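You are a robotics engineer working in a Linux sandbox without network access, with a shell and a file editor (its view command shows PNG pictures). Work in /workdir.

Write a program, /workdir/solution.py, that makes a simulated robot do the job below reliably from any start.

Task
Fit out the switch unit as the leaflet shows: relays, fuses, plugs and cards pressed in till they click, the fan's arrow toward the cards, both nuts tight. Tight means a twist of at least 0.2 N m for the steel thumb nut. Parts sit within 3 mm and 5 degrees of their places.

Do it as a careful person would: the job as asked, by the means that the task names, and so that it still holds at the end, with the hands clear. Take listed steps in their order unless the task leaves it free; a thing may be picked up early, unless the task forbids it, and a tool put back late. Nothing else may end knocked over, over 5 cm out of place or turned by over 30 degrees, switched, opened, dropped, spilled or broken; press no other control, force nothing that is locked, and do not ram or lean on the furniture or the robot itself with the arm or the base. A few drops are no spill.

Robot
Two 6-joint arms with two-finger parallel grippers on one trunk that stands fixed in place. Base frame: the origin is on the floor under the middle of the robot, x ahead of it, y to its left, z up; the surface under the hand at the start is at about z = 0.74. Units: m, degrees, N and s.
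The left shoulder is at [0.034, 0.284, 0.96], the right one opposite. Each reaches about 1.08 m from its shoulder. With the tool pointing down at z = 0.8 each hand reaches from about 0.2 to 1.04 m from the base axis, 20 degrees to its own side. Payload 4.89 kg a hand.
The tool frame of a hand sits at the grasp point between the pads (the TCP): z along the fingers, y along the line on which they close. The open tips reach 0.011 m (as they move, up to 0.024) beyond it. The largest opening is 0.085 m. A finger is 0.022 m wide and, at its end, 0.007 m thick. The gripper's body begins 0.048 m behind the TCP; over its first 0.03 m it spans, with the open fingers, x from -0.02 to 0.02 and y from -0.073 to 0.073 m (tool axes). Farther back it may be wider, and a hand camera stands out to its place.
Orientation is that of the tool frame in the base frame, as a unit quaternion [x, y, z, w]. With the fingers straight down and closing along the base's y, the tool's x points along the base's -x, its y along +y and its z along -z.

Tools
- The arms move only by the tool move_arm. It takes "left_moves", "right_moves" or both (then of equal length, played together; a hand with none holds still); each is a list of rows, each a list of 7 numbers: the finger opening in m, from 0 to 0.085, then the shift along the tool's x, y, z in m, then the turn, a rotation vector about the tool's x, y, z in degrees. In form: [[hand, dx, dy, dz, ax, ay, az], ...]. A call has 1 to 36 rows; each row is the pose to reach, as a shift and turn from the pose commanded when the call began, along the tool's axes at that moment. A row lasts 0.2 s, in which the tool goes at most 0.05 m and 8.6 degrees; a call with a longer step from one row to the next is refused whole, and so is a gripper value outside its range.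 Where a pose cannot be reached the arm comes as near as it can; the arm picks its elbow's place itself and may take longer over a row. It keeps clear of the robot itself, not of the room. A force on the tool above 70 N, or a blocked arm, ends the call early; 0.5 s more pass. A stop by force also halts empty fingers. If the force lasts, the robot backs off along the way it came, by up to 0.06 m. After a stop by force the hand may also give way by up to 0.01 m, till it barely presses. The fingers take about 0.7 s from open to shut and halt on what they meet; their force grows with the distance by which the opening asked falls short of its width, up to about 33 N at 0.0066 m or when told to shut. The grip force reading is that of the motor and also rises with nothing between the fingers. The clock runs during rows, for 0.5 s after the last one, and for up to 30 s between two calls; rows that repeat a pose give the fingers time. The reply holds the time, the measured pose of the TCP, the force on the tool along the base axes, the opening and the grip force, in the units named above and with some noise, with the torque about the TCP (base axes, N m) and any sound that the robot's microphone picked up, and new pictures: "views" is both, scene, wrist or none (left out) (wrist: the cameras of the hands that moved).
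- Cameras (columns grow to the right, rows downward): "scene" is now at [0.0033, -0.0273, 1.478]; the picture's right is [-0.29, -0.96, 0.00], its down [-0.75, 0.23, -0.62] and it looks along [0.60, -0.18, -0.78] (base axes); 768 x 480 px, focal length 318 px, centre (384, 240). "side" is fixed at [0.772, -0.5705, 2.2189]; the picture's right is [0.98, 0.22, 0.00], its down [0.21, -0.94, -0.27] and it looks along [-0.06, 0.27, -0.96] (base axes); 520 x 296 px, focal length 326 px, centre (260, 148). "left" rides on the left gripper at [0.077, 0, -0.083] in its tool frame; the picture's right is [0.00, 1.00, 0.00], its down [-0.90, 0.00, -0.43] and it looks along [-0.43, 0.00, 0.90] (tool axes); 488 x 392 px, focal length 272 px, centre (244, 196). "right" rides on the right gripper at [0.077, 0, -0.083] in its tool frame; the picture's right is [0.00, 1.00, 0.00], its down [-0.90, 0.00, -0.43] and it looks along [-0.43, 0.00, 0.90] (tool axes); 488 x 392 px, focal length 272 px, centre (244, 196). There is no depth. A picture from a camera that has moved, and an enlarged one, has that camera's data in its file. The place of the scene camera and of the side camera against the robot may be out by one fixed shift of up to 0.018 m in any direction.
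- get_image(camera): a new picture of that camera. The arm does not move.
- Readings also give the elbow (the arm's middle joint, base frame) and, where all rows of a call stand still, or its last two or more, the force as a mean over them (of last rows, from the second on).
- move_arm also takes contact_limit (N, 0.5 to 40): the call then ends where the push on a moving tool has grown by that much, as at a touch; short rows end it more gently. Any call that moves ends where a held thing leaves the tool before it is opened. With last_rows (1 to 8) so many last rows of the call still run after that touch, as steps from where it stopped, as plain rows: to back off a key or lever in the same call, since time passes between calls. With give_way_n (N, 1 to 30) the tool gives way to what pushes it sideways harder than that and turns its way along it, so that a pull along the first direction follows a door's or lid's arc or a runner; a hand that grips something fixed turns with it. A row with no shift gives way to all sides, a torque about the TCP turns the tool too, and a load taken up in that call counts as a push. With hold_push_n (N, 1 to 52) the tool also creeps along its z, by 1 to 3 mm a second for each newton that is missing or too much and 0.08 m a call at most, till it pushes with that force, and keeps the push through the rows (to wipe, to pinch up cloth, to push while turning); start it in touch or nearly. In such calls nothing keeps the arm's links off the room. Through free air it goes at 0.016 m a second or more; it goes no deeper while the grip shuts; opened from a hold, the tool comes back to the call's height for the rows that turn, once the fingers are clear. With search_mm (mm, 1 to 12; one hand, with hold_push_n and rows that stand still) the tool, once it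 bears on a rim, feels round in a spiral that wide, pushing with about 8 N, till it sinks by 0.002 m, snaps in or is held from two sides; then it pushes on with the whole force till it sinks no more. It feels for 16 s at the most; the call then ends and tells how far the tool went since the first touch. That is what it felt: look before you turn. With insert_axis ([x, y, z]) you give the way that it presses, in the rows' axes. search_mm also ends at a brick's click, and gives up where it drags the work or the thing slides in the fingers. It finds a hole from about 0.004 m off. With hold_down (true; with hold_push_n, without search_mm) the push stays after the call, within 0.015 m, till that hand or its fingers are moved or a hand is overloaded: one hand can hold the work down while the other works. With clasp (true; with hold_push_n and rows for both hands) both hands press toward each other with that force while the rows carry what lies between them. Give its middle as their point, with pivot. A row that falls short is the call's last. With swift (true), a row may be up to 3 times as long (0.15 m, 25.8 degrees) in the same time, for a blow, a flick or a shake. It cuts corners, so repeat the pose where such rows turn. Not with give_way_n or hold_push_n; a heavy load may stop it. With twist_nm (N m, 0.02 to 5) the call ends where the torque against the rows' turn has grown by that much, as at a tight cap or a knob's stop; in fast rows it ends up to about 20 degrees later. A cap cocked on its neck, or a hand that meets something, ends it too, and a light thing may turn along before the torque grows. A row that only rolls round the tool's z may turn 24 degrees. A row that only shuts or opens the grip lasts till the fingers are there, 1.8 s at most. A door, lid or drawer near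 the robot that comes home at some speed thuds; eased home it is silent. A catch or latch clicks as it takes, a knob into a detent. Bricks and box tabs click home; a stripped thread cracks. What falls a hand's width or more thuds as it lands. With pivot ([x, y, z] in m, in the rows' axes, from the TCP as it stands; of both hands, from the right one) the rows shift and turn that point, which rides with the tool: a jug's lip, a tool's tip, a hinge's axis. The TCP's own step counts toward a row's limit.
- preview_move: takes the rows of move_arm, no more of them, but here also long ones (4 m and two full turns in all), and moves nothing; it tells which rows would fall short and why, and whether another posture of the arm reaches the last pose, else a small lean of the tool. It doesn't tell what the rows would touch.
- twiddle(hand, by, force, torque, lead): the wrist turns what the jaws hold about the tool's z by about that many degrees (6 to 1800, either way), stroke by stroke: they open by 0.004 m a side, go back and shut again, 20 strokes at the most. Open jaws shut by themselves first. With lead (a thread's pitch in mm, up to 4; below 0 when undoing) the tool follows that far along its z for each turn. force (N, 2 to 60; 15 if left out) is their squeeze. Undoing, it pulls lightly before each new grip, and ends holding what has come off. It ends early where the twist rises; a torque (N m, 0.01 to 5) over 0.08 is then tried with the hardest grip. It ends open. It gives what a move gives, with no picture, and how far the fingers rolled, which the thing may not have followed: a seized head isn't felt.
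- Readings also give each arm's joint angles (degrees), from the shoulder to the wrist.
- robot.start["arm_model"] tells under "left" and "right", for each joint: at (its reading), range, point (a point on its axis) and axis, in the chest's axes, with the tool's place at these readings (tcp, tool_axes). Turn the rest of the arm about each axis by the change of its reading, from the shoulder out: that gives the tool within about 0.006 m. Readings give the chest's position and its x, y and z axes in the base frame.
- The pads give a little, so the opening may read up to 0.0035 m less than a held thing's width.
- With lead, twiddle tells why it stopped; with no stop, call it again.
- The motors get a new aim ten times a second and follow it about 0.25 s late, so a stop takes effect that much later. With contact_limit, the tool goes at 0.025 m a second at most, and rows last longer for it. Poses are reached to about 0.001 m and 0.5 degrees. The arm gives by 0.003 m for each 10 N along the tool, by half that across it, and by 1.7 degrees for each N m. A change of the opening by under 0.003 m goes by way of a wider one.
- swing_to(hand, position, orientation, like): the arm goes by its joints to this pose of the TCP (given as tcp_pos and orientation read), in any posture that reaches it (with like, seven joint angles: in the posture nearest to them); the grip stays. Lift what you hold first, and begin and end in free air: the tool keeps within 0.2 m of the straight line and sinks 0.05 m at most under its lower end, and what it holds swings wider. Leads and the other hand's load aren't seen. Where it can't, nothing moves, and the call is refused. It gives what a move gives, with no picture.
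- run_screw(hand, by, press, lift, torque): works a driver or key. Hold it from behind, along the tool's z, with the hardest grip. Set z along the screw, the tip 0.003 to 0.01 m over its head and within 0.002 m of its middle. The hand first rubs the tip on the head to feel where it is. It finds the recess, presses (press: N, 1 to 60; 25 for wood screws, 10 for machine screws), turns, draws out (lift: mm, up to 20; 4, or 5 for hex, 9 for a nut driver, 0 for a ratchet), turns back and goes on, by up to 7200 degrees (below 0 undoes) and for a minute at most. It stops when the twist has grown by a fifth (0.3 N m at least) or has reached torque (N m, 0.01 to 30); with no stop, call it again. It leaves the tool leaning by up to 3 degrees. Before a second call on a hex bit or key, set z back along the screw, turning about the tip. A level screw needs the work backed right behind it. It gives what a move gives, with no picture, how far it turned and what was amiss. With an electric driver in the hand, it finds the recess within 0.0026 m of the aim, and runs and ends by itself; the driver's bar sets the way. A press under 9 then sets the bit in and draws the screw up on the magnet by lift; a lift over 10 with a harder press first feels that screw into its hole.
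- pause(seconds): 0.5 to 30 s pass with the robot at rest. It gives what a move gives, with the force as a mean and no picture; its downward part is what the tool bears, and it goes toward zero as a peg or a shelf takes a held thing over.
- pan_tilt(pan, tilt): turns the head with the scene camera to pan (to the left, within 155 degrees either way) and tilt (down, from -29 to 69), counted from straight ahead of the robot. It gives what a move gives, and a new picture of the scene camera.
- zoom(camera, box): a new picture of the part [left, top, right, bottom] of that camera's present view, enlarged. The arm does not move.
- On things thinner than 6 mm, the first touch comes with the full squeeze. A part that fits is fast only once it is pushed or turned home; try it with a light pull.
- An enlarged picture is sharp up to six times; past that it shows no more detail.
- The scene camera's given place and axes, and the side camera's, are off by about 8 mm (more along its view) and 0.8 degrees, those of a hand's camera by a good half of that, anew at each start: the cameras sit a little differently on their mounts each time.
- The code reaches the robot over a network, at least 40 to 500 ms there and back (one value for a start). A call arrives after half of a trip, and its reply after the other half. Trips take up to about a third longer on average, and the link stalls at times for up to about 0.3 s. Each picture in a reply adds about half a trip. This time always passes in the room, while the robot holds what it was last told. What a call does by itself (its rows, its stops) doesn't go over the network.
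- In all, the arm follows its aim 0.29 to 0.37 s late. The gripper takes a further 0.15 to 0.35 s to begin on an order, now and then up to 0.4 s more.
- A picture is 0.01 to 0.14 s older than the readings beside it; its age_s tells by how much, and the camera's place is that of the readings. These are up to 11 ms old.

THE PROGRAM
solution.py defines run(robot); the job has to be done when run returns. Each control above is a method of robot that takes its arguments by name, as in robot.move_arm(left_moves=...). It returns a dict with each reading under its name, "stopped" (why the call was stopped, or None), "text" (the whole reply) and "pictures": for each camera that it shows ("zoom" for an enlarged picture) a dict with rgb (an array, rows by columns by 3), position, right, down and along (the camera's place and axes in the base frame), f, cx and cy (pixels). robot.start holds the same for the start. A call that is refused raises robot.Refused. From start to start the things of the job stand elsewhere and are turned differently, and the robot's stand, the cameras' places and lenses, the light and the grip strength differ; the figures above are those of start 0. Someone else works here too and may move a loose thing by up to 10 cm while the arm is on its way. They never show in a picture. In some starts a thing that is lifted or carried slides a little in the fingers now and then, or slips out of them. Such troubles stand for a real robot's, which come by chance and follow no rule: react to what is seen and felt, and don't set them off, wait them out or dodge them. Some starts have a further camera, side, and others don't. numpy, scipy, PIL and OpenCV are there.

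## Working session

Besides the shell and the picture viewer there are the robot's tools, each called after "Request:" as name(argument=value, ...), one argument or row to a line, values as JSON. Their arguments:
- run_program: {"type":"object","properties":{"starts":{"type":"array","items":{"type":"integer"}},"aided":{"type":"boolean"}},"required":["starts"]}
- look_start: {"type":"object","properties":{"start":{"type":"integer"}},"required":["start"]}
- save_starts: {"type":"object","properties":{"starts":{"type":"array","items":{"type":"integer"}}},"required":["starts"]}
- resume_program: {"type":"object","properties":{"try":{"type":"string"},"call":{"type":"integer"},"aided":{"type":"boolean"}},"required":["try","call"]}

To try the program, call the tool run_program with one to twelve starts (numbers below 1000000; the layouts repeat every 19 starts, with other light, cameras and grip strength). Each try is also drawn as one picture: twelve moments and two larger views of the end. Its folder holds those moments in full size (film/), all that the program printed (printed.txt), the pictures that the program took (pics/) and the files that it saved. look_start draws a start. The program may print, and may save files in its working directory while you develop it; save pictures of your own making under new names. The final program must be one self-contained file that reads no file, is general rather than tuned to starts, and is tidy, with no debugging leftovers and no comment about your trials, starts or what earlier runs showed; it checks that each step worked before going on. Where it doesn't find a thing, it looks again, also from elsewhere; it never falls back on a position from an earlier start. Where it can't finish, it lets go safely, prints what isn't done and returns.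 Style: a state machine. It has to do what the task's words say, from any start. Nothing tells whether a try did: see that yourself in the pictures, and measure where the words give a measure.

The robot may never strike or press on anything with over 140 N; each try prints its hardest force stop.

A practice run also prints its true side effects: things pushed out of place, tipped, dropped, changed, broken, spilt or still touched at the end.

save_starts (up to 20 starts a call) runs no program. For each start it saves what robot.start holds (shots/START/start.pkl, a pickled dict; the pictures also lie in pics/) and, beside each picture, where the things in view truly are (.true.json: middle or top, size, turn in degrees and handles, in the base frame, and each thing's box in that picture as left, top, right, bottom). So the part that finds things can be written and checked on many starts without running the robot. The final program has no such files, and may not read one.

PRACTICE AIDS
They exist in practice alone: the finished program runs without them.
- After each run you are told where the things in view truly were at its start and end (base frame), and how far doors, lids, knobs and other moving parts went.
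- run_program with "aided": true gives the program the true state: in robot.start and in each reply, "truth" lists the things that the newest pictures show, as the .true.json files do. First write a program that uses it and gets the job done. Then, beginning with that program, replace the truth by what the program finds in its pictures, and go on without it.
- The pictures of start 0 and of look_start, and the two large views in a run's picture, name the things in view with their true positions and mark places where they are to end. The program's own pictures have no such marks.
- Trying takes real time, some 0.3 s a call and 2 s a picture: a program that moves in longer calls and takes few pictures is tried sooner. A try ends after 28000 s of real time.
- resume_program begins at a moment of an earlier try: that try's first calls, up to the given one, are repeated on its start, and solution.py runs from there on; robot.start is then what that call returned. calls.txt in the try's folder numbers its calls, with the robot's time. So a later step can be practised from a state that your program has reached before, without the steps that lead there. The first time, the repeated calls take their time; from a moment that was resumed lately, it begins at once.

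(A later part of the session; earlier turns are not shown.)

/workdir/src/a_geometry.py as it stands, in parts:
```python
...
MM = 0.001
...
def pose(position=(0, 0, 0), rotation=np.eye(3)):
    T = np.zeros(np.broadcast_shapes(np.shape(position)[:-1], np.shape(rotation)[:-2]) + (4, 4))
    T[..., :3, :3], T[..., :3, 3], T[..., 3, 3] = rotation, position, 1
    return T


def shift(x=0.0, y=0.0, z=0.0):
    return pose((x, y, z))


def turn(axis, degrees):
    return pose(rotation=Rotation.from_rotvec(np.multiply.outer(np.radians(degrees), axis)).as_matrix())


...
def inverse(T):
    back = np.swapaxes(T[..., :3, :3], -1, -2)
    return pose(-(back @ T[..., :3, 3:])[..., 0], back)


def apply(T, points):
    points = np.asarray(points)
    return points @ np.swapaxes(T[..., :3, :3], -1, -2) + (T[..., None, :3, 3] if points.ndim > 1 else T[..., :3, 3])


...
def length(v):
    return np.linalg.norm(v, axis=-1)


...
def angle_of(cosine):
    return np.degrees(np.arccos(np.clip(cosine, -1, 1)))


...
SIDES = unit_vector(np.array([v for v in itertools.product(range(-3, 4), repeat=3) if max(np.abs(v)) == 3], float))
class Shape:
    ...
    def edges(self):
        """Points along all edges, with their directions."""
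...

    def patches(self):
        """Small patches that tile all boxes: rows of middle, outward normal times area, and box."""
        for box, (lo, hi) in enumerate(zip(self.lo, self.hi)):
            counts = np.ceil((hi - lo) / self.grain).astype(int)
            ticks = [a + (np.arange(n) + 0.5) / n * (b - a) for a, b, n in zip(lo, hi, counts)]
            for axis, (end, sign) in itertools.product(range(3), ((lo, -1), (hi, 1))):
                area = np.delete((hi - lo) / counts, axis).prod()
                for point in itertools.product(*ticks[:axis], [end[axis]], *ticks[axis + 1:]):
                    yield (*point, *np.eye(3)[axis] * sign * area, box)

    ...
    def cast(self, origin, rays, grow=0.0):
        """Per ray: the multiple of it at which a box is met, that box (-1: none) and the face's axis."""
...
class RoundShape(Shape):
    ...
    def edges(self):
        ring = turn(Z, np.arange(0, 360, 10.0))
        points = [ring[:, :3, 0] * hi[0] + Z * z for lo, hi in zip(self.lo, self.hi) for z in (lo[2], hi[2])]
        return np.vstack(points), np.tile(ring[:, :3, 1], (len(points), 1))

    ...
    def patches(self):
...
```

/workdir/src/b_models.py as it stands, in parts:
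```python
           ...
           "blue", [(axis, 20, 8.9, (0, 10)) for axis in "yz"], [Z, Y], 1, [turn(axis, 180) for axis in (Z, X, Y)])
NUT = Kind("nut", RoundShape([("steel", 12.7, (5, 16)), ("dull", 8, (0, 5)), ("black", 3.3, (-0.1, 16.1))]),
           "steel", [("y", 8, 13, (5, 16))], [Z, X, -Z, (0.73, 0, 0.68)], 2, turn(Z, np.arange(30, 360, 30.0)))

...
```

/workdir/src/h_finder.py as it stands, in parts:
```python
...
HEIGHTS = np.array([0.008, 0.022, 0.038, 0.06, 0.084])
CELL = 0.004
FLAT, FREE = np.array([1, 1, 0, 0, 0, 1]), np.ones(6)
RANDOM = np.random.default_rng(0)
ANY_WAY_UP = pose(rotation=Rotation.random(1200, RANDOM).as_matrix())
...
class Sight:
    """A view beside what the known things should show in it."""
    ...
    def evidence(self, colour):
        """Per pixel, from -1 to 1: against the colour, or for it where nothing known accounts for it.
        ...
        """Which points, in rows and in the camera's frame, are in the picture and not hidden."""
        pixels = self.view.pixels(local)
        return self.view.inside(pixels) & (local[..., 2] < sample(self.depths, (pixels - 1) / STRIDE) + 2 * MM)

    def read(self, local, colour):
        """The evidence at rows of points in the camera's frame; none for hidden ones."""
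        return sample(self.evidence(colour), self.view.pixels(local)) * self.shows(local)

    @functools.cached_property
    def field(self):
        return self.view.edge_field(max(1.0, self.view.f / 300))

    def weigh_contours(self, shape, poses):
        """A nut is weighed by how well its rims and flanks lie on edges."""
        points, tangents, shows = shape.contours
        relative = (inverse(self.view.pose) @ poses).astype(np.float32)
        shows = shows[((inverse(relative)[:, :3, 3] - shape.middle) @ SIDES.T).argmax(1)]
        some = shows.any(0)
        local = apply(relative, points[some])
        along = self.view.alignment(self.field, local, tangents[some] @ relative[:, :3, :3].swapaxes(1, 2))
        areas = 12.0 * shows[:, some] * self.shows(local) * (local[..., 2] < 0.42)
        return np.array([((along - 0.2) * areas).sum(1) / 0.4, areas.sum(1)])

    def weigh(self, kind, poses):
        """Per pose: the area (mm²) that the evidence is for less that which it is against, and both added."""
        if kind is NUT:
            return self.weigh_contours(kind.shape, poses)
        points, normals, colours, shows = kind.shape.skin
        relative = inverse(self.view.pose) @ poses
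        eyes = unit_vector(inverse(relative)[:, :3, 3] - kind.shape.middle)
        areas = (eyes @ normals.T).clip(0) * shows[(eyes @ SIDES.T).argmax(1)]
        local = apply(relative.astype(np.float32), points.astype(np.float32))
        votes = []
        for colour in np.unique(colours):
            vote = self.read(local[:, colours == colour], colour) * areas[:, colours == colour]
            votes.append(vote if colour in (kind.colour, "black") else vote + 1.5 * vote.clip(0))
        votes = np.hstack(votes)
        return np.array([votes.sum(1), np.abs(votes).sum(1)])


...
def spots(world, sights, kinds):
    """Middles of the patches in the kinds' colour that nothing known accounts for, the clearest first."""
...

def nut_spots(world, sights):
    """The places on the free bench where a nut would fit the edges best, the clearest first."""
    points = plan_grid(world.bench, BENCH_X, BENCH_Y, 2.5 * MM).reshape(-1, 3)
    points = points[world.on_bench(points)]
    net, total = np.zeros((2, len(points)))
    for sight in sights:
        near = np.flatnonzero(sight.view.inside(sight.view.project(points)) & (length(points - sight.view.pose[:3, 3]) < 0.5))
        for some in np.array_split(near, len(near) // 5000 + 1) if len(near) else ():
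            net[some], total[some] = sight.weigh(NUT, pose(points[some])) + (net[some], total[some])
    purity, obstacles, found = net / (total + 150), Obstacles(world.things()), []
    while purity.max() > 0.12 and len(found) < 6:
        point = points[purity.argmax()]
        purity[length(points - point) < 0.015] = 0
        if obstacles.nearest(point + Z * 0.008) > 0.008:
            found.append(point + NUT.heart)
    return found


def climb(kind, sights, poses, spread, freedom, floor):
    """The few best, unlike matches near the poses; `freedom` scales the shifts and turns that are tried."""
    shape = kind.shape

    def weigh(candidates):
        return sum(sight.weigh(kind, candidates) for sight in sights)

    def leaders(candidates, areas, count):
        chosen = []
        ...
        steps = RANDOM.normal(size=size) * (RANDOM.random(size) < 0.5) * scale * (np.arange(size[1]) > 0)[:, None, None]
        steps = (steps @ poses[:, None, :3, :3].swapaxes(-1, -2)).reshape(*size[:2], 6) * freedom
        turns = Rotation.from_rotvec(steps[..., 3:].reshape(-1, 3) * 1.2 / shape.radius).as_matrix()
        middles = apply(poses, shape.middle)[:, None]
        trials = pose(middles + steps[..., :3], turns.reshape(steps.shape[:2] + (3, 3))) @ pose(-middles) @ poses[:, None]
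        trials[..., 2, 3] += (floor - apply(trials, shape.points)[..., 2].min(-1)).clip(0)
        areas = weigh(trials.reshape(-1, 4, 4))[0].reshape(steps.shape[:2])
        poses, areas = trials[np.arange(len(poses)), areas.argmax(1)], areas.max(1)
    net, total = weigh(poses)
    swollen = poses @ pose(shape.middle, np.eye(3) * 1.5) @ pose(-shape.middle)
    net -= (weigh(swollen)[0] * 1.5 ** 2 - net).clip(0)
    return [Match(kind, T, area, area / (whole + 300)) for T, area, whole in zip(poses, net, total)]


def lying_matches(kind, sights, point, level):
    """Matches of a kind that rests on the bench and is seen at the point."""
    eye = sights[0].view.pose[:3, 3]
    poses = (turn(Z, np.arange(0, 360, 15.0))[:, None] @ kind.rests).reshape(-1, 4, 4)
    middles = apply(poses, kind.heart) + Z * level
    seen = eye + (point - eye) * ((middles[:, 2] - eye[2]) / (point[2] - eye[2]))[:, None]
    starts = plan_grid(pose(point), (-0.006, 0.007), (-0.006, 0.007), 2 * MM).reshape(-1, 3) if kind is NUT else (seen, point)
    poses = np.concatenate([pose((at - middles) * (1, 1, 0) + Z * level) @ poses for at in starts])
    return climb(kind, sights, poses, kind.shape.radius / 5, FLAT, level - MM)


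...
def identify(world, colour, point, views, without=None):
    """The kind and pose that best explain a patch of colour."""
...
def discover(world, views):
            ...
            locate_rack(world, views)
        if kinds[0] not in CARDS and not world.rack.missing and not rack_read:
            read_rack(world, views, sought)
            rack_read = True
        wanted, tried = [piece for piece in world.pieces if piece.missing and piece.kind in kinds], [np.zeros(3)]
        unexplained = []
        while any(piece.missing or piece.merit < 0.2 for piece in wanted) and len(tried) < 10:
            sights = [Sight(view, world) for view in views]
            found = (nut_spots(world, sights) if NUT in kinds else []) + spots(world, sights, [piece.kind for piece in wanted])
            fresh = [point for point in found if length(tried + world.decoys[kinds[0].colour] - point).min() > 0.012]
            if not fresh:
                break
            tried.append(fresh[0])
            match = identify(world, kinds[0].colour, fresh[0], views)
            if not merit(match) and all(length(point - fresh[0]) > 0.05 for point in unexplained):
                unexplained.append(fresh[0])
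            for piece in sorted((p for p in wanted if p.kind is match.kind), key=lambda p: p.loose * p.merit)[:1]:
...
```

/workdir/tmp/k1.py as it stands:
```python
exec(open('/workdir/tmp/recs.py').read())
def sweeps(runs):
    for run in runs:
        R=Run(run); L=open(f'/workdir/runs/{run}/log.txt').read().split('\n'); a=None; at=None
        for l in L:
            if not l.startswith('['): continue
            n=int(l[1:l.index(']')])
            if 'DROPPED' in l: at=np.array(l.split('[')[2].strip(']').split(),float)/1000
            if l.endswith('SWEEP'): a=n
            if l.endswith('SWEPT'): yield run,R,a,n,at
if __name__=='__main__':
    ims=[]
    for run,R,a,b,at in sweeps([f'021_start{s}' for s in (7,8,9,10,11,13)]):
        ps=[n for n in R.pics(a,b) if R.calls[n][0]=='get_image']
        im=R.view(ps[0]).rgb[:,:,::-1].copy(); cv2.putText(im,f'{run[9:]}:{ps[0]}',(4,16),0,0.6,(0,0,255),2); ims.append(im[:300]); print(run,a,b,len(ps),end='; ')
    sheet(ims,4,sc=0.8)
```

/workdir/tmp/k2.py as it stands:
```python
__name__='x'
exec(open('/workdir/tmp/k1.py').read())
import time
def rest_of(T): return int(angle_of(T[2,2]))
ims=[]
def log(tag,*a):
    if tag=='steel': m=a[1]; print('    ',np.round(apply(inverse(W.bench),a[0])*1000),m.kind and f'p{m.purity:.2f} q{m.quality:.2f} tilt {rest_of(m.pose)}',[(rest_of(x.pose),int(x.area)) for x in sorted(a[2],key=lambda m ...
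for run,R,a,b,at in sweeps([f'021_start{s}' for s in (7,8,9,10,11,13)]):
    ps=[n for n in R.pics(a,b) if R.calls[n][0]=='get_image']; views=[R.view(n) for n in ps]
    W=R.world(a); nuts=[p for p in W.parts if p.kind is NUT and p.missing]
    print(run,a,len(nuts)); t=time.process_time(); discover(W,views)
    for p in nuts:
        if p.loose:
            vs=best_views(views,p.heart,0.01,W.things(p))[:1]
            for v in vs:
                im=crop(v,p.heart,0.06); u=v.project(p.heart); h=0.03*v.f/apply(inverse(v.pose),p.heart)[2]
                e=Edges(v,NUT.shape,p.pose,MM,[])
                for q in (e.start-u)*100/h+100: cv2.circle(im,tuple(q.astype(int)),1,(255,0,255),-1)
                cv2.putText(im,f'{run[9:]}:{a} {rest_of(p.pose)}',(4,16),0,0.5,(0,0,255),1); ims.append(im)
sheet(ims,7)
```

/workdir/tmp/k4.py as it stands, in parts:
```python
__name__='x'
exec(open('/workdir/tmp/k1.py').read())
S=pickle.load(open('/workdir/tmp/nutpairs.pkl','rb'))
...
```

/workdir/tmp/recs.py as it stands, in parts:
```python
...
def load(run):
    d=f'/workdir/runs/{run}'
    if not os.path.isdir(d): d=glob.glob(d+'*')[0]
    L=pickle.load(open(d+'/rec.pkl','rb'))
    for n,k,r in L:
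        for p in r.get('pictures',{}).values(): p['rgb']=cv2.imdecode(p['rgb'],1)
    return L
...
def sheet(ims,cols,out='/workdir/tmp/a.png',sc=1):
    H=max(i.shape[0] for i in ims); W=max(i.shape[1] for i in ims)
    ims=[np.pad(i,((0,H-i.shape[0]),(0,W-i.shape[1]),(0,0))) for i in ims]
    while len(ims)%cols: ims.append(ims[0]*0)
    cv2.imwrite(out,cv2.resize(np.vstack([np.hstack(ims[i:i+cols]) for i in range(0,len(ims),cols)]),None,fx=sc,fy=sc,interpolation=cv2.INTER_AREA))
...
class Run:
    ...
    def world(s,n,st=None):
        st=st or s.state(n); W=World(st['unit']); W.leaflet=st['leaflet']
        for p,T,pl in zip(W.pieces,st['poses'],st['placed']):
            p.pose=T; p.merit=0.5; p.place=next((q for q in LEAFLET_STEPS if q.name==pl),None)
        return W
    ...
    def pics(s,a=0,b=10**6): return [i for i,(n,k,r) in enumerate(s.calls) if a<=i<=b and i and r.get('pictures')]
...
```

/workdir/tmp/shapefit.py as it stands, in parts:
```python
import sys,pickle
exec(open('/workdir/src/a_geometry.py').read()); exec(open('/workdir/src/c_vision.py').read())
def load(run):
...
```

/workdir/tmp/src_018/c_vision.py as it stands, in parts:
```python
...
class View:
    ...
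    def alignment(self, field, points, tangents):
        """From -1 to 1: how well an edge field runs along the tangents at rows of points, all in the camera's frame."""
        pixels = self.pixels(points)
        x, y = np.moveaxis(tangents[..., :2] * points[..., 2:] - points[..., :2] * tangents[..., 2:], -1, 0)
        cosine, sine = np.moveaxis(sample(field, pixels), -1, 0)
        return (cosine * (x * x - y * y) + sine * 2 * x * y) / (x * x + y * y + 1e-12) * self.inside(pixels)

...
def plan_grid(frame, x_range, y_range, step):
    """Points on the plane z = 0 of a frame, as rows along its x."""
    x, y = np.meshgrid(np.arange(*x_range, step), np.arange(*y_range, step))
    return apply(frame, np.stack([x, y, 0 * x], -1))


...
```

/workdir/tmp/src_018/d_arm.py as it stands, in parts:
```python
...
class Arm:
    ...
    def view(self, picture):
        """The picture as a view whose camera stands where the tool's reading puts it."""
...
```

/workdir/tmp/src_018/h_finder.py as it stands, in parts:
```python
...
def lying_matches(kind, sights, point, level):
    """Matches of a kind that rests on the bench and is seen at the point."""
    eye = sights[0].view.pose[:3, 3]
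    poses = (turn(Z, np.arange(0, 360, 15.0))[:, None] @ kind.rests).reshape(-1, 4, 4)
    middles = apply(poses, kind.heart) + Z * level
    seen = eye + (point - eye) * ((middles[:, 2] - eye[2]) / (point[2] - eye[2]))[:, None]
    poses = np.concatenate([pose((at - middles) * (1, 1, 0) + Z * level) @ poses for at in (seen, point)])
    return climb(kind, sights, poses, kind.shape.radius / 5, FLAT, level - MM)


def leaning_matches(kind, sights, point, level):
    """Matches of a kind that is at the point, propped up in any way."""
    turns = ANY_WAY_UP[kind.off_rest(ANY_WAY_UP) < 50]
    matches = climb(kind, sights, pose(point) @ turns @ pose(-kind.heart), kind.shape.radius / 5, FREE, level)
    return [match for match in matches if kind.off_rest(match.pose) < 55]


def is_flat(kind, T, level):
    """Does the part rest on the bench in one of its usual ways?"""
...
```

View /workdir/tmp/a.png

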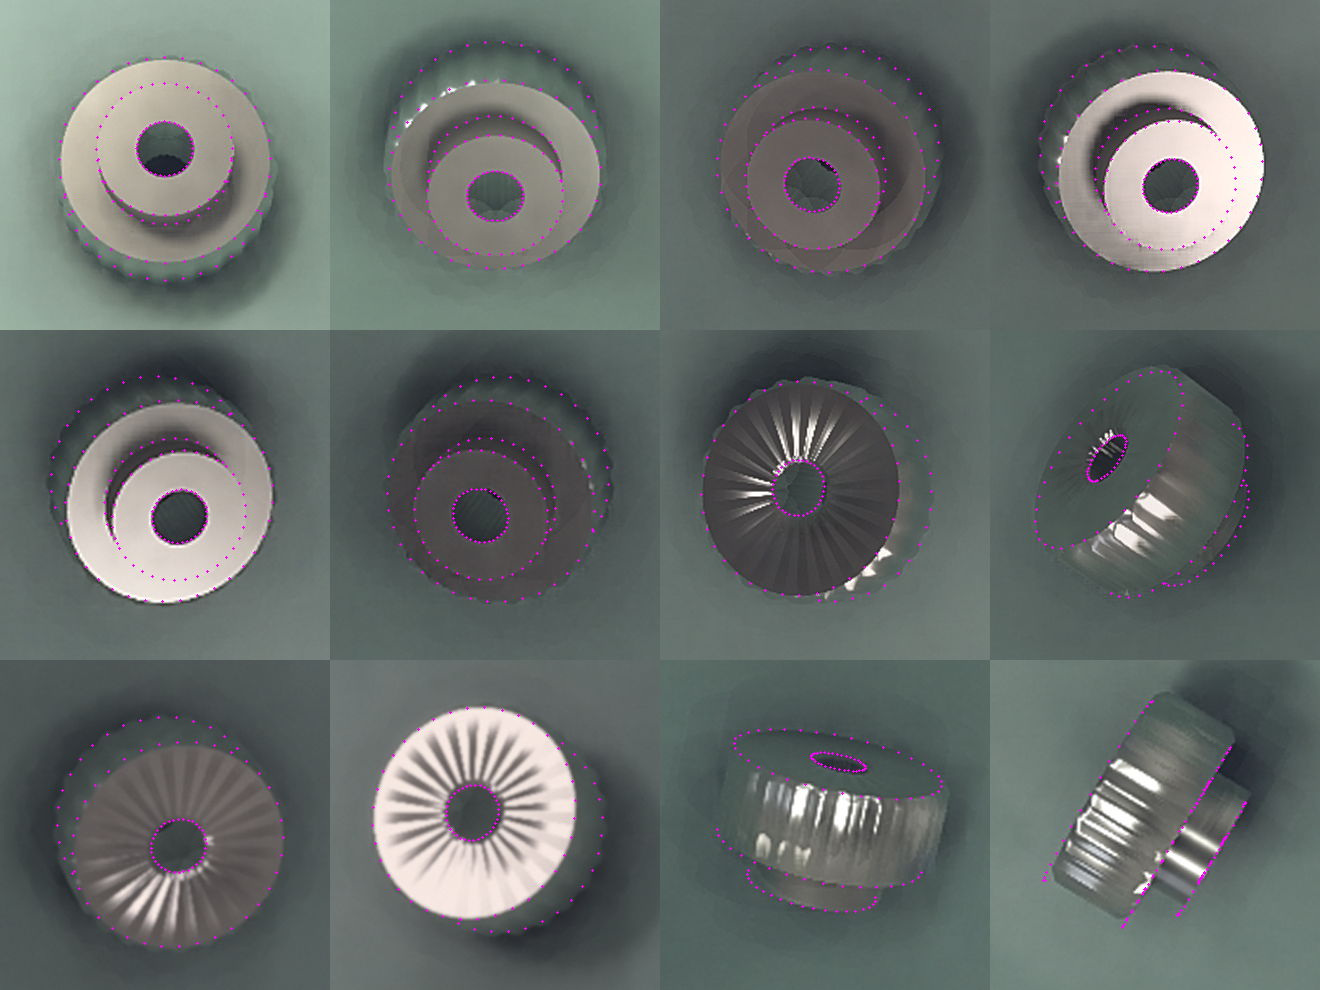

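```bash
cd /workdir; export OMP_NUM_THREADS=1 OPENBLAS_NUM_THREADS=1; cat > tmp/k5.py <<'E'
__name__='x'
exec(open('/workdir/tmp/k1.py').read())
ims=[]
for run,R,a,b,at in sweeps([f'021_start{s}' for s in (7,8,10,13)]):
    ps=[n for n in R.pics(a,b) if R.calls[n][0]=='get_image']; views=[R.view(n) for n in ps]
    W=R.world(a); sights=[Sight(v,W) for v in views]
    s1=nut_spots(W,sights); s2=spots(W,sights,[NUT])
    f=lambda L:[tuple(np.round(apply(inverse(W.bench),p)[:2]*1000).astype(int).tolist()) for p in L]
    print(run,a,len(ps),'rings',f(s1),'blobs',f(s2))
    if (run[9:],a) in (('7',118),('8',120),('10',83),('13',71)):
      for s in sights[:3]:
        im=s.view.rgb[:,:,::-1].copy(); e=s.evidence('steel'); im[...,2]=np.where(e>0,255,im[...,2]); cv2.putText(im,f'{run[9:]}:{a}',(4,16),0,0.6,(0,0,255),2); ims.append(im[:300])
sheet(ims,3,sc=0.9)
E
python3 tmp/k5.py
```

```text
021_start7 75 2 rings [(5, -360), (-250, -252), (-235, -257), (-265, -247)] blobs [(1, -357), (-191, -289), (-27, -135), (146, -121)]
021_start7 96 2 rings [(-62, -337), (-240, -295), (-45, -115), (125, -285), (203, -285), (165, -290)] blobs [(-65, -338), (-196, -289)]
021_start7 116 3 rings [(145, -315), (-242, -287), (-7, -145), (173, -317)] blobs [(-45, -320), (-197, -292), (-153, -188)]
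021_start8 74 3 rings [(190, -302), (25, -165), (-23, -162), (30, -110), (-8, -162), (247, -257)] blobs [(179, -303), (-214, -283), (-62, -146)]
021_start8 96 3 rings [(-15, -405), (-30, -165), (90, -140), (95, -125), (-30, -150), (240, -355)] blobs [(-16, -399), (-212, -280), (-59, -151)]
021_start8 118 3 rings [(-140, -225), (-28, -167), (90, -142), (95, -125), (-28, -150), (242, -357)] blobs [(-6, -371), (-211, -283), (-61, -150)]
021_start10 81 2 rings [(-250, -142), (155, -137), (178, -285), (195, -265), (140, -140), (3, -215)] blobs [(2, -218), (-152, -156), (-208, -142), (-201, -169)]
021_start10 109 3 rings [(-2, -237), (150, -142), (-245, -137), (213, -257), (223, -245), (233, -232)] blobs [(-2, -229), (-156, -158), (-202, -153), (-228, -68)]
021_start10 182 3 rings [(148, -152), (3, -212), (175, -247), (-252, -142), (203, -225), (65, -185)] blobs [(3, -215), (62, -182), (-205, -149), (-155, -158)]
021_start13 69 3 rings [(248, -237), (280, -220), (235, -255), (260, -227), (30, -245)] blobs [(24, -241), (166, -288), (-260, -172), (-228, -84), (-125, -126)]Traceback (most recent call last):
  File "/workdir/tmp/k5.py", line 13, in <module>
    sheet(ims,3,sc=0.9)
    ~~~~~^^^^^^^^^^^^^^
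  File "<string>", line 30, in sheet
ValueError: max() iterable argument is empty
```

View /workdir/tmp/a.png

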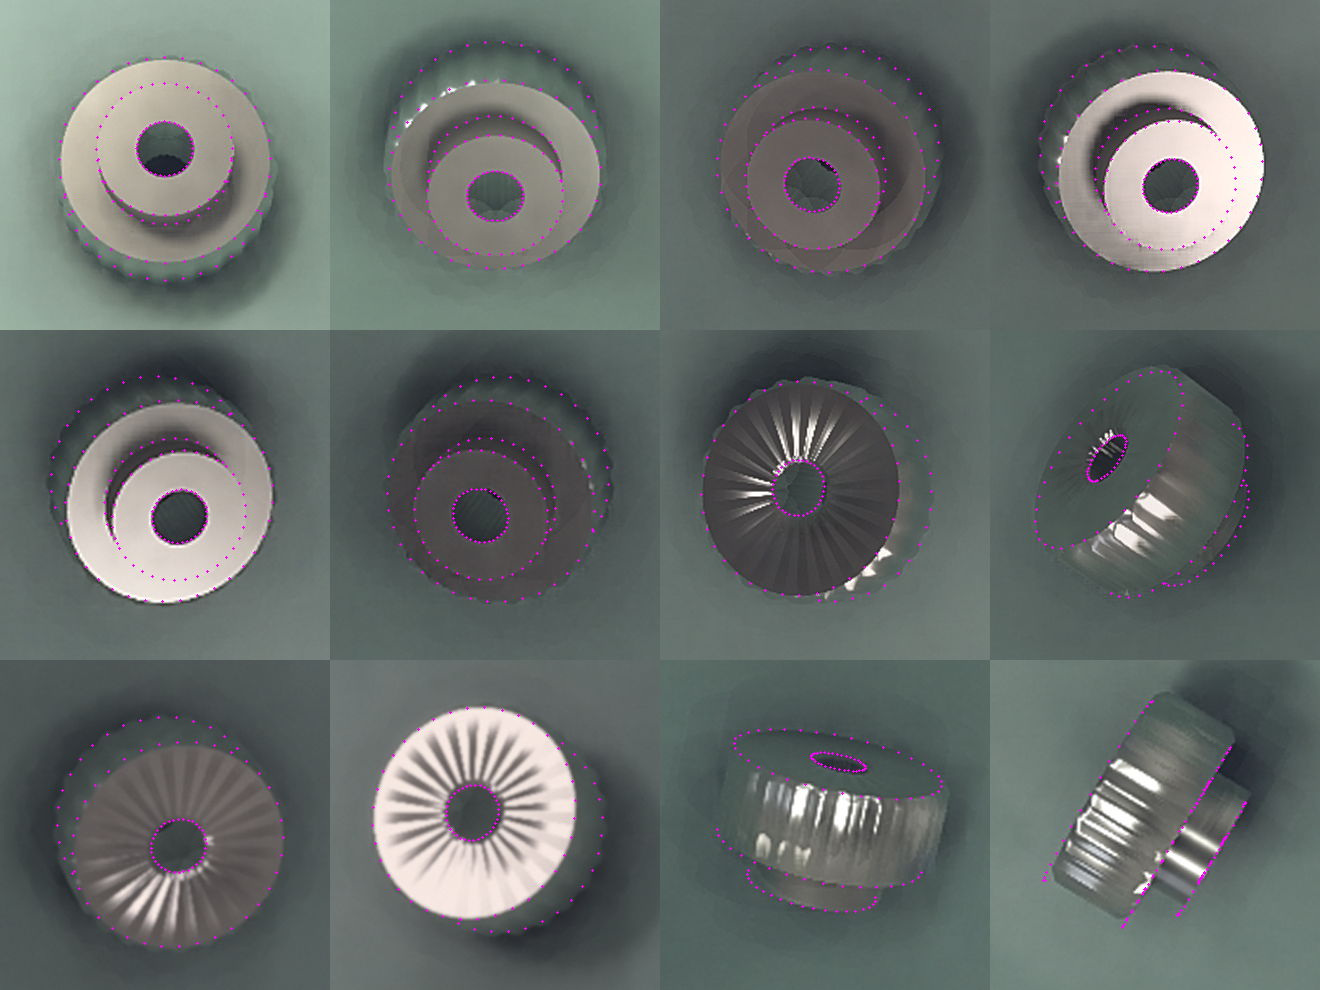

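```bash
cd /workdir; for d in runs/01[4-8]_*; do s=$(grep -h "slipped" $d/printed.txt | cut -d: -f1 | tr '\n' ';'); e=$(grep -h "not done\|fitted out" $d/printed.txt | cut -c1-50); [ -n "$s" ] && echo "$(basename $d) $s -> $e"; done; cat tmp/n1.py | head -30; cat tmp/d1.py
```

```text
016_start15 plug X3; -> not done: plug X3
016_start49 relay K3;fuse F2; -> the unit is fitted out
016_start50 relay K4; -> the unit is fitted out
016_start57 plug X3; -> not done: plug X2
018_start58 fuse F4;right nut; -> the unit is fitted out
018_start67 plug X3;left nut; -> the unit is fitted out
018_start68 plug X3; -> the unit is fitted out
018_start70 plug X3;left nut; -> the unit is fitted out
exec(open('/workdir/tmp/recs.py').read())
import time
def surveys(which):
    for run in sorted(os.listdir('/workdir/runs')):
        if run[:3] not in which: continue
        if run[:3] in ('011','012'):
            if not os.path.exists(f'/workdir/runs/{run}/cal.pkl'): continue
            L,C,views=survey_of(run); yield run,world_of(L,C),views,truth_of(L)
        else:
            R=Run(run); st=[e[2] for e in R.logs if e[2].get('state')=='select'][0]
            idx=[i for i in R.pics(4,st['n']) if R.calls[i][0]=='get_image' and R.calls[i][1]['camera']!='scene' and R.calls[i+1][0]!='get_image']
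            W=R.world(0,st)
            for p in W.pieces: p.pose=None; p.merit=0
            yield run,W,[R.view(i) for i in idx],truth_of(R.calls[:st['n']+1])
if __name__=='__main__':
  out={}
  for run,W,views,truth in surveys(sys.argv[1:]):
    t=time.process_time()
    grid=plan_grid(W.bench@shift(z=0.016),BENCH_X,BENCH_Y,0.002).astype(np.float32)
    ring=turn(Z,np.arange(0,360,22.5)); S=[]
    for v in views:
        loc=apply(inverse(v.pose).astype(np.float32),grid); u=v.pixels(loc)
        ok=v.inside(u,12)&(loc[...,2]<0.42)&(grid[...,0]>-9); 
        if ok.sum()==0: continue
        ok[ok]=v.unhidden(grid[ok],W.things())
        if ok.sum()==0: continue
        R_=v.pose[:3,:3]; f=v.edge_field(1.0); s=np.full((2,)+ok.shape,np.nan,np.float32)
        for j,r in enumerate((12.7,3.3)):
            P=loc[ok][:,None]+(ring[:,:3,0]*r*MM@R_).astype(np.float32); T=(ring[:,:3,1]@R_).astype(np.float32)
            s[j][ok]=np.concatenate([v.alignment(f,P[i:i+30000],T).mean(1) for i in range(0,len(P),30000)])
exec(open('/workdir/tmp/recs.py').read())
for d in sys.argv[1:]:
    L=open(f'runs/{d}/log.txt').read().split('\n')
    ev=[(int(l[1:l.index(']')]),l.split('the ')[1].split(' has')[0]) for l in L if 'has slipped out' in l]
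    grips=[int(l[1:l.index(']')]) for l in L if ' gripped ' in l]
    if not ev: print(d,'none',len(grips)); continue
    R=Run(d)
    for n,name in ev:
        g=max(x for x in grips if x<=n); k=R.calls[n][1]; arm='left' if 'left_moves' in k else 'right'
        W=R.world(n); r=R.calls[n][2]; r0=R.calls[g][2]
        if 'left_tcp_pos' not in r: continue
        p,p0=(apply(inverse(W.bench),np.array(x[arm+'_tcp_pos'])) for x in (r,r0))
        print(d,n,name,'pick#',grips.index(g)+1,'calls after grip',n-g,'dt %.1f'%(r['time_s']-r0['time_s']),'from',np.round(p0*1000),'at',np.round(p*1000),'rows',len(k.get(arm+'_moves',[])),(r['stopped'] or '')[:18],r.get('heard'))
```

```bash
cd /workdir; export OMP_NUM_THREADS=1 OPENBLAS_NUM_THREADS=1; python3 - <<'E'
import re
p='src/h_finder.py'; s=open(p).read()
a=s.index('def nut_spots'); b=s.index('def climb')
s=s[:a]+s[b:]
s=s.replace("""    net, total = weigh(poses)
    swollen = poses @ pose(shape.middle, np.eye(3) * 1.5) @ pose(-shape.middle)
    net -= (weigh(swollen)[0] * 1.5 ** 2 - net).clip(0)
""","""    net, total = weigh(poses)
    if kind is not NUT:
        swollen = poses @ pose(shape.middle, np.eye(3) * 1.5) @ pose(-shape.middle)
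        net -= (weigh(swollen)[0] * 1.5 ** 2 - net).clip(0)
""")
s=s.replace("""    starts = plan_grid(pose(point), (-0.006, 0.007), (-0.006, 0.007), 2 * MM).reshape(-1, 3) if kind is NUT else (seen, point)
    poses = np.concatenate([pose((at - middles) * (1, 1, 0) + Z * level) @ poses for at in starts])
    return climb(kind, sights, poses, kind.shape.radius / 5, FLAT, level - MM)
""","""    poses = np.concatenate([pose((at - middles) * (1, 1, 0) + Z * level) @ poses for at in (seen, point)])
    return climb(kind, sights, poses, kind.shape.radius / 5, FLAT, level - MM)


def nut_matches(sights, point, level):
    \"\"\"The best match of a nut near the point for each of its rests.\"\"\"
    places = plan_grid(shift(*point[:2], level), (-0.012, 0.013), (-0.012, 0.013), 1.5 * MM).reshape(-1, 1, 3)
    for rest in NUT.rests:
        turns = turn(Z, np.arange(0, 360, 15.0) if abs(rest[2, 2]) < 0.99 else 0)
        poses = (pose(places) @ turns @ rest).reshape(-1, 4, 4)
        yield max(climb(NUT, sights, poses, 1.5 * MM, FLAT, level - MM), key=lambda match: match.area)
""")
s=s.replace("""    \"\"\"Matches of a kind that rests on the bench and is seen at the point.\"\"\"
""","""    \"\"\"Matches of a kind that rests on the bench and is seen at the point.\"\"\"
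    if kind is NUT:
        return nut_matches(sights, point, level)
""")
s=s.replace("found = (nut_spots(world, sights) if NUT in kinds else []) + spots(world, sights, [piece.kind for piece in wanted])","found = spots(world, sights, [piece.kind for piece in wanted])")
open(p,'w').write(s)
p='src/b_models.py'; s=open(p).read()
s=s.replace('(0.73, 0, 0.68)','(0.68, 0, 0.73)').replace('("dull", 8, (0, 5))','("dull", 7.8, (0, 5))')
open(p,'w').write(s)
E
cat > tmp/k6.py <<'E'
__name__='x'
exec(open('/workdir/tmp/k1.py').read())
import time
S=pickle.load(open('/workdir/tmp/nutpairs.pkl','rb'))
lab={(7,81):2,(7,102):2,(8,82):2,(8,104):0,(9,84):0,(9,106):0,(9,128):2,(9,132):2,(9,154):3,(9,158):0,(9,175):0,(11,82):2,(11,103):0,(11,119):0,(11,142):0,(11,146):0,(13,81):1,(13,104):1,(7,124):-1,(8,126):-1,(10,87):-1,(10,143):-1,(10,164):-1}
def log(tag,*a):
    if tag=='steel': m=a[1]; print(m.kind and f'p{m.purity:.2f} q{m.quality:.2f} tilt {int(angle_of(m.pose[2,2]))}',[(int(angle_of(x.pose[2,2])),int(x.area),round(float(x.purity),2)) for x in a[2]][:6],end=' ')
R=None
for run,n,p in S:
    k=(int(run[9:]),n)
    if k not in lab: continue
    R=Run(run); W=R.world(n); vs=[R.view(n),R.view(n+2)]
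    for q in W.parts:
        if q.kind is NUT and q.pose is not None and length(q.middle-p)<0.02: q.pose=None
    print(k,[0,90,180,43,None][lab[k]],end=' '); t=time.process_time(); identify(W,'steel',p,vs); print(round(time.process_time()-t,1))
E
python3 tmp/k6.py
```

```text
(7, 81) 180 p1.07 q0.56 tilt 179 [(180, 1626, 1.07), (0, 1041, 0.95), (42, 714, 0.6), (89, 263, 0.18)] 0.7
(7, 102) 180 p0.98 q0.56 tilt 179 [(179, 1516, 0.98), (0, 1051, 0.96), (42, 703, 0.59), (89, 419, 0.28)] 0.6
(7, 124) None p0.18 q0.40 tilt 90 [(0, 107, 0.18), (42, 80, 0.12), (89, -6, -0.0), (180, -336, -0.36), (42, 139, 0.28), (90, 131, 0.18)] 1.0
(8, 82) 180 p1.10 q0.55 tilt 179 [(179, 1695, 1.1), (0, 994, 0.91), (42, 692, 0.58), (89, 297, 0.2)] 0.6
(8, 104) 0 p0.54 q0.41 tilt 0 [(0, 590, 0.54), (42, 355, 0.3), (179, 233, 0.15), (89, 178, 0.12), (0, 365, 0.54), (36, 278, 0.38)] 0.7
(8, 126) None p0.39 q0.25 tilt 19 [(0, 238, 0.36), (42, 214, 0.31), (179, 209, 0.3), (89, 140, 0.14), (20, 271, 0.39), (146, 204, 0.3)] 0.8
(9, 84) 0 p0.67 q0.58 tilt 0 [(0, 726, 0.67), (42, 577, 0.47), (89, 339, 0.23), (180, 188, 0.12)] 0.7
(9, 106) 0 p0.60 q0.57 tilt 0 [(0, 651, 0.6), (42, 451, 0.36), (89, 139, 0.09), (179, 58, 0.04), (4, 417, 0.61), (123, 338, 0.33)] 0.8
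(9, 128) 180 p0.99 q0.56 tilt 179 [(179, 1518, 0.99), (0, 902, 0.83), (42, 616, 0.51), (89, 221, 0.15)] 0.8
(9, 132) 180 p1.03 q0.60 tilt 179 [(179, 1583, 1.03), (0, 889, 0.81), (42, 614, 0.51), (89, 249, 0.17)] 0.8
(9, 154) 43 p0.30 q0.50 tilt 42 [(42, 362, 0.3), (0, 309, 0.28), (89, 58, 0.04), (179, 41, 0.03), (39, 254, 0.34), (54, 219, 0.28)] 0.8
(9, 158) 0 p0.55 q0.63 tilt 0 [(0, 602, 0.55), (42, 411, 0.32), (89, 183, 0.12), (179, 120, 0.08), (10, 388, 0.57), (33, 381, 0.51)] 0.7
(9, 175) 0 p0.73 q0.51 tilt 0 [(0, 800, 0.73), (42, 561, 0.44), (89, 217, 0.15), (179, 131, 0.09)] 0.7
(10, 87) None p0.07 q0.11 tilt 68 [(89, 32, 0.03), (42, -40, -0.05), (0, -115, -0.16), (180, -260, -0.26), (69, 52, 0.07), (87, -72, -0.07)] 0.9
(10, 143) None p0.21 q0.15 tilt 89 [(89, 156, 0.21), (42, 127, 0.22), (179, 108, 0.19), (0, 89, 0.18), (72, 57, 0.07), (52, 49, 0.09)] 1.0
(10, 164) None p0.09 q0.47 tilt 72 [(89, -56, -0.04), (42, -182, -0.16), (0, -278, -0.25), (180, -443, -0.29), (76, 70, 0.08), (66, 68, 0.09)] 0.8
(11, 82) 180 p0.73 q0.55 tilt 179 [(180, 1124, 0.73), (0, 598, 0.55), (42, 407, 0.34), (89, 70, 0.05)] 0.6
(11, 103) 0 p0.99 q0.69 tilt 0 [(0, 1079, 0.99), (42, 762, 0.65), (180, 386, 0.25), (89, 133, 0.08)] 0.6
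(11, 119) 0 p0.79 q0.49 tilt 0 [(0, 862, 0.79), (42, 581, 0.46), (89, 253, 0.17), (180, 196, 0.13)] 0.6
(11, 142) 0 p0.40 q0.50 tilt 0 [(0, 436, 0.4), (42, 180, 0.15), (179, 103, 0.07), (89, 92, 0.06), (7, 271, 0.4), (131, 157, 0.15)] 0.8
(11, 146) 0 p0.41 q0.45 tilt 0 [(0, 452, 0.41), (89, 256, 0.15), (42, 181, 0.15), (179, -6, -0.0), (28, 317, 0.43), (0, 293, 0.43)] 0.8
(13, 81) 90 p0.10 q0.35 tilt 42 [(42, 123, 0.1), (0, 106, 0.1), (179, 19, 0.01), (89, 1, 0.0), (151, 114, 0.12), (6, 106, 0.16)] 0.9
(13, 104) 90 0.0
```

```bash
cd /workdir; export OMP_NUM_THREADS=1 OPENBLAS_NUM_THREADS=1; python3 - <<'E'
p='src/a_geometry.py'; s=open(p).read()
a=s.index('    @functools.cached_property\n    def contours'); b=s.index('    def patches(self):\n        for box, (lo, hi) in enumerate(zip(self.lo, self.hi)):\n            r, tall')
s=s[:a]+'''    @functools.cached_property
    def lines(self):
        """Points on the rims and on the grain of flanks and top, their directions, and how much each shows from each side."""
        rows = []
        for lo, hi in zip(self.lo, self.hi):
            for out, ahead, _ in turn(Z, np.linspace(0, 360, int(6 + 800 * hi[0]), endpoint=False))[:, :3, :3].swapaxes(1, 2):
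                rows += [(out * hi[0] + Z * z, ahead, 0 * Z) for z in (lo[2], hi[2])]
                rows += [(out * hi[0] + Z * z, Z, out) for z in np.arange(lo[2] + 2.5 * MM, hi[2], 5.5 * MM)]
                rows += [(out * 0.7 * hi[0] + Z * hi[2], out, Z)]
        points, tangents, normals = np.array(rows, np.float32).swapaxes(0, 1)
        shows = np.array([self.cast(eye, points - eye, -0.05 * MM)[0] > 0.999 for eye in self.middle + SIDES])
        shows = shows * np.where(normals.any(1), (SIDES @ normals.T).clip(0), 1)
        keep = shows.any(0)
        return points[keep], tangents[keep], shows[:, keep].astype(np.float32), normals[keep].any(1)

'''+s[b:]
open(p,'w').write(s)
p='src/h_finder.py'; s=open(p).read()
a=s.index('    def weigh_contours'); b=s.index('    def weigh(self')
s=s[:a]+'''    def weigh_lines(self, shape, poses):
        """A nut is weighed by how well its rims and its grain run along edges."""
        points, tangents, shows, grain = shape.lines
        relative = (inverse(self.view.pose) @ poses).astype(np.float32)
        shows = shows[((inverse(relative)[:, :3, 3] - shape.middle) @ SIDES.T).argmax(1)]
        some = shows.any(0)
        local = apply(relative, points[some])
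        along = self.view.alignment(self.field, local, tangents[some] @ relative[:, :3, :3].swapaxes(1, 2))
        areas = 12.0 * shows[:, some] * self.shows(local) * (local[..., 2] < 0.42)
        votes = np.where(grain[some], GW * along, along.clip(CL) - 0.2)
        return np.array([(votes * areas).sum(1) / 0.4, areas @ ~grain[some]])

'''+s[b:]
s=s.replace('weigh_contours','weigh_lines').replace('CELL = 0.004\n','CELL = 0.004\nGW, CL = 1.0, -1\n')
open(p,'w').write(s)
E
sed -i 's/^R=None/GW,CL=map(float,sys.argv[1:3])/; s/for x in a\[2\]\]\[:6\]/for x in a[2]][:3]/; s/<0.02: q.pose=None/<0.06: q.pose=None/' tmp/k6.py; python3 tmp/k6.py 1 -1; python3 tmp/k6.py 0.7 0
```

```text
(7, 81) 180 p1.03 q0.56 tilt 179 [(179, 1587, 1.03), (42, 371, 0.32), (89, 310, 0.23)] 0.8
(7, 102) 180 p0.94 q0.56 tilt 179 [(179, 1461, 0.94), (42, 405, 0.35), (89, 378, 0.28)] 0.8
(7, 124) None p0.04 q0.22 tilt 62 [(42, 15, 0.02), (89, 4, 0.0), (179, -19, -0.03)] 1.1
(8, 82) 180 p1.07 q0.55 tilt 179 [(179, 1639, 1.07), (42, 436, 0.38), (89, 310, 0.22)] 0.7
(8, 104) 0 p0.80 q0.42 tilt 0 [(0, 871, 0.8), (42, 443, 0.39), (180, 222, 0.14)] 0.8
(8, 126) None p0.24 q0.32 tilt 89 [(89, 204, 0.24), (179, 158, 0.24), (42, 157, 0.25)] 0.9
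(9, 84) 0 p1.24 q0.57 tilt 0 [(0, 1356, 1.24), (42, 853, 0.74), (89, 268, 0.17)] 0.9
(9, 106) 0 p1.10 q0.57 tilt 0 [(0, 1198, 1.1), (42, 797, 0.69), (89, 187, 0.13)] 0.9
(9, 128) 180 p0.94 q0.56 tilt 179 [(180, 1451, 0.94), (42, 301, 0.26), (89, 269, 0.2)] 0.9
(9, 132) 180 p0.99 q0.60 tilt 179 [(179, 1523, 0.99), (42, 345, 0.3), (89, 252, 0.18)] 0.9
(9, 154) 43 p0.62 q0.50 tilt 42 [(42, 717, 0.62), (0, 565, 0.52), (89, 118, 0.09)] 0.8
(9, 158) 0 p0.96 q0.62 tilt 0 [(0, 1053, 0.96), (42, 634, 0.55), (89, 258, 0.19)] 0.8
(9, 175) 0 p1.15 q0.52 tilt 0 [(0, 1257, 1.15), (42, 833, 0.72), (89, 278, 0.2)] 0.8
(10, 87) None p0.13 q0.39 tilt 70 [(89, 10, 0.01), (42, 9, 0.01), (0, -100, -0.13)] 1.0
(10, 143) None p0.31 q0.26 tilt 90 [(89, 210, 0.31), (42, 140, 0.29), (180, 136, 0.26)] 1.0
(10, 164) None p0.20 q0.36 tilt 74 [(89, 98, 0.07), (42, -142, -0.12), (0, -200, -0.18)] 0.9
(11, 82) 180 p0.74 q0.55 tilt 179 [(179, 1152, 0.74), (42, 226, 0.2), (89, 147, 0.11)] 0.7
(11, 103) 0 p1.02 q0.69 tilt 0 [(0, 1113, 1.02), (42, 754, 0.7), (180, 424, 0.28)] 0.7
(11, 119) 0 p1.18 q0.50 tilt 0 [(0, 1291, 1.18), (42, 784, 0.68), (89, 305, 0.22)] 0.7
(11, 142) 0 p0.80 q0.50 tilt 0 [(0, 871, 0.8), (42, 523, 0.45), (89, 227, 0.15)] 0.7
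(11, 146) 0 p1.02 q0.44 tilt 0 [(0, 1113, 1.02), (42, 573, 0.5), (89, 376, 0.24)] 0.7
(13, 81) 90 p0.21 q0.43 tilt 89 [(89, 293, 0.21), (42, 34, 0.03), (179, 22, 0.01)] 0.9
(13, 104) 90 p0.65 q0.66 tilt 89 [(89, 970, 0.65), (42, 31, 0.03), (0, -24, -0.02)] 0.8
(7, 81) 180 p1.04 q0.56 tilt 179 [(180, 1597, 1.04), (89, 597, 0.44), (42, 511, 0.44)] 0.8
(7, 102) 180 p0.95 q0.56 tilt 179 [(180, 1477, 0.95), (89, 669, 0.49), (42, 589, 0.5)] 0.7
(7, 124) None p0.11 q0.31 tilt 109 [(89, 124, 0.14), (42, 47, 0.07), (0, 3, 0.0)] 1.1
(8, 82) 180 p1.08 q0.55 tilt 179 [(179, 1656, 1.08), (89, 602, 0.43), (42, 553, 0.48)] 0.8
(8, 104) 0 p0.76 q0.41 tilt 0 [(0, 834, 0.76), (42, 553, 0.48), (179, 360, 0.23)] 0.8
(8, 126) None p0.28 q0.34 tilt 90 [(89, 273, 0.28), (179, 192, 0.28), (0, 189, 0.29)] 0.9
(9, 84) 0 p1.17 q0.57 tilt 0 [(0, 1281, 1.17), (42, 923, 0.81), (89, 681, 0.5)] 0.9
(9, 106) 0 p0.99 q0.57 tilt 0 [(0, 1083, 0.99), (42, 772, 0.67), (89, 447, 0.32)] 0.9
(9, 128) 180 p0.96 q0.56 tilt 179 [(179, 1471, 0.96), (89, 496, 0.37), (42, 426, 0.37)] 0.9
(9, 132) 180 p1.00 q0.60 tilt 179 [(179, 1541, 1.0), (89, 574, 0.42), (42, 471, 0.41)] 0.9
(9, 154) 43 p0.57 q0.51 tilt 42 [(42, 666, 0.57), (0, 557, 0.51), (89, 313, 0.23)] 0.9
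(9, 158) 0 p0.91 q0.63 tilt 0 [(0, 991, 0.91), (42, 679, 0.59), (89, 457, 0.33)] 0.7
(9, 175) 0 p1.06 q0.52 tilt 0 [(0, 1155, 1.06), (42, 817, 0.71), (89, 493, 0.36)] 0.8
(10, 87) None p0.07 q0.25 tilt 42 [(42, 58, 0.07), (89, 14, 0.02), (0, -44, -0.06)] 1.1
(10, 143) None p0.35 q0.25 tilt 89 [(89, 244, 0.35), (0, 151, 0.34), (180, 139, 0.23)] 1.0
(10, 164) None p0.31 q0.38 tilt 77 [(89, 191, 0.14), (42, -6, -0.01), (0, -67, -0.06)] 0.9
(11, 82) 180 p0.75 q0.54 tilt 179 [(179, 1149, 0.75), (89, 375, 0.28), (42, 348, 0.3)] 0.7
(11, 103) 0 p1.01 q0.69 tilt 0 [(0, 1099, 1.01), (42, 814, 0.75), (179, 667, 0.43)] 0.7
(11, 119) 0 p1.08 q0.50 tilt 0 [(0, 1177, 1.08), (42, 807, 0.7), (89, 551, 0.41)] 0.7
(11, 142) 0 p0.72 q0.49 tilt 0 [(0, 790, 0.72), (42, 536, 0.47), (89, 395, 0.26)] 0.7
(11, 146) 0 p0.87 q0.44 tilt 0 [(0, 951, 0.87), (42, 689, 0.61), (89, 538, 0.35)] 0.7
(13, 81) 90 p0.40 q0.44 tilt 89 [(89, 561, 0.4), (179, 176, 0.11), (42, 135, 0.12)] 0.9
(13, 104) 90 p0.63 q0.66 tilt 89 [(89, 938, 0.63), (179, 233, 0.15), (42, 221, 0.19)] 0.8
```

```bash
cd /workdir; export OMP_NUM_THREADS=1 OPENBLAS_NUM_THREADS=1; sed -i '/^GW, CL = /d; s/votes = np.where(grain\[some\], GW \* along, along.clip(CL) - 0.2)/votes = along - 0.2 * ~grain[some]/' src/h_finder.py; python3 tmp/k2.py 2>&1 | cut -c1-130 | grep -v "None \[" | head -70
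```

```text
021_start7 75 1
     [   1. -357.   21.] p0.86 q0.65 tilt 179 [(179, 1323), (42, 434), (0, 408), (89, 371)]
021_start7 96 1
     [ -65. -338.   21.] p0.60 q0.66 tilt 179 [(180, 876), (42, 323), (0, 62), (89, 27)]
021_start7 116 1
     [ -45. -320.   18.] p0.21 q0.56 tilt 87 [(78, 239), (179, 226), (42, 214), (166, 213)]
     [-197. -292.   12.] p0.19 q0.47 tilt 124 [(89, 358), (124, 353), (42, 308), (60, 300)]
     [-153. -188.   15.] p0.60 q0.59 tilt 60 [(52, 760), (81, 664), (89, 612), (179, 447)]
021_start8 74 1
     [ 179. -303.   21.] p0.98 q0.65 tilt 179 [(180, 1416), (89, 655), (42, 584), (0, 448)]
021_start8 96 1
     [ -16. -399.   19.] p0.53 q0.64 tilt 0 [(0, 785), (180, 783), (42, 514), (168, 472)]
021_start8 118 1
     [  -6. -371.   20.] p0.28 q0.65 tilt 90 [(89, 568), (91, 350), (42, 179), (152, 142)]
     [-211. -283.   17.] p0.19 q0.33 tilt 42 [(42, 147), (89, 110), (0, 64), (180, -162)]
     [ -61. -150.   25.] p0.39 q0.36 tilt 90 [(89, 273), (42, 165), (179, 107), (0, 101)]
021_start9 76 1
     [  56. -205.   21.] p0.42 q0.63 tilt 179 [(180, 866), (166, 665), (166, 655), (42, 482)]
021_start9 98 1
     [  57. -205.   20.] p0.38 q0.59 tilt 179 [(180, 793), (168, 671), (42, 488), (13, 419)]
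021_start9 120 1
     [  79. -172.   21.] p0.57 q0.66 tilt 179 [(179, 875), (0, 264), (42, 259), (89, 110)]
021_start9 146 1
     [  23. -294.   19.] p0.47 q0.66 tilt 42 [(42, 762), (180, 541), (135, 503), (42, 502)]
021_start9 190 2
     [  15. -281.   20.] p0.78 q0.69 tilt 179 [(180, 1689), (42, 834), (0, 476), (89, 347)]
     [  25. -296.   20.] p0.51 q0.63 tilt 42 [(42, 834), (136, 827), (42, 743), (170, 577)]
021_start9 220 2
     [  22. -297.   20.] p0.45 q0.50 tilt 179 [(179, 931), (167, 673), (160, 648), (42, 580)]
     [  47. -216.   21.] p0.46 q0.55 tilt 179 [(180, 705), (42, 490), (0, 421), (89, 306)]
021_start10 81 1
     [   2. -218.   22.] p0.20 q0.50 tilt 42 [(42, 237), (89, 183), (179, 51), (0, 18)]
     [-152. -156.   16.] p0.14 q0.33 tilt 0 [(0, 106), (89, 93), (42, 90), (180, 50)]
     [-208. -142.   19.] p0.43 q0.30 tilt 90 [(89, 210), (0, 144), (42, 142), (180, 100)]
     [-201. -169.   11.] p0.31 q0.39 tilt 0 [(0, 168), (42, 164), (180, 149), (89, 118)]
021_start10 109 2
     [  -2. -229.   20.] p0.58 q0.65 tilt 179 [(180, 1194), (129, 421), (0, 274), (12, 195)]
     [   2. -213.   21.] p0.25 q0.58 tilt 111 [(110, 442), (84, 398), (60, 245), (89, 149)]
     [-156. -158.   14.] p0.38 q0.52 tilt 179 [(179, 409), (89, 404), (0, 390), (96, 342)]
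     [-202. -153.   15.] p0.32 q0.44 tilt 89 [(89, 283), (179, 203), (42, 155), (0, 118)]
     [-228.  -68.   14.] p0.27 q0.38 tilt 42 [(42, 227), (89, 66), (0, -87), (179, -105)]
021_start10 182 2
     [   3. -215.   20.] p0.36 q0.56 tilt 68 [(72, 411), (42, 260), (105, 225), (148, 203)]
     [  62. -182.   22.] p0.37 q0.58 tilt 89 [(89, 551), (42, 296), (0, 235), (179, 92)]
021_start11 76 1
     [  45. -299.   20.] p0.63 q0.68 tilt 179 [(180, 939), (42, 459), (0, 301), (89, 187)]
021_start11 96 1
     [  72. -255.   21.] p0.28 q0.57 tilt 179 [(179, 426), (42, 277), (0, 142), (89, 127)]
     [-179. -205.   17.] p0.28 q0.53 tilt 42 [(42, 267), (179, 90), (89, 28), (0, -4)]
021_start11 134 1
     [ -14. -339.   20.] p0.53 q0.56 tilt 179 [(179, 1117), (167, 704), (152, 551), (0, 538)]
021_start13 69 1
     [  24. -241.   21.] p0.27 q0.71 tilt 90 [(89, 534), (99, 367), (101, 318), (42, 285)]
     [ 166. -288.   17.] p0.45 q0.27 tilt 90 [(89, 334), (179, 285), (42, 39), (0, -12)]
     [-260. -172.   15.] p0.18 q0.55 tilt 42 [(42, 169), (89, 11), (179, -63), (0, -130)]
     [-228.  -84.   12.] p0.36 q0.38 tilt 42 [(42, 276), (89, -30), (0, -133), (180, -137)]
     [-125. -126.   13.] p0.22 q0.57 tilt 54 [(46, 344), (125, 263), (42, 219), (0, 186)]
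```

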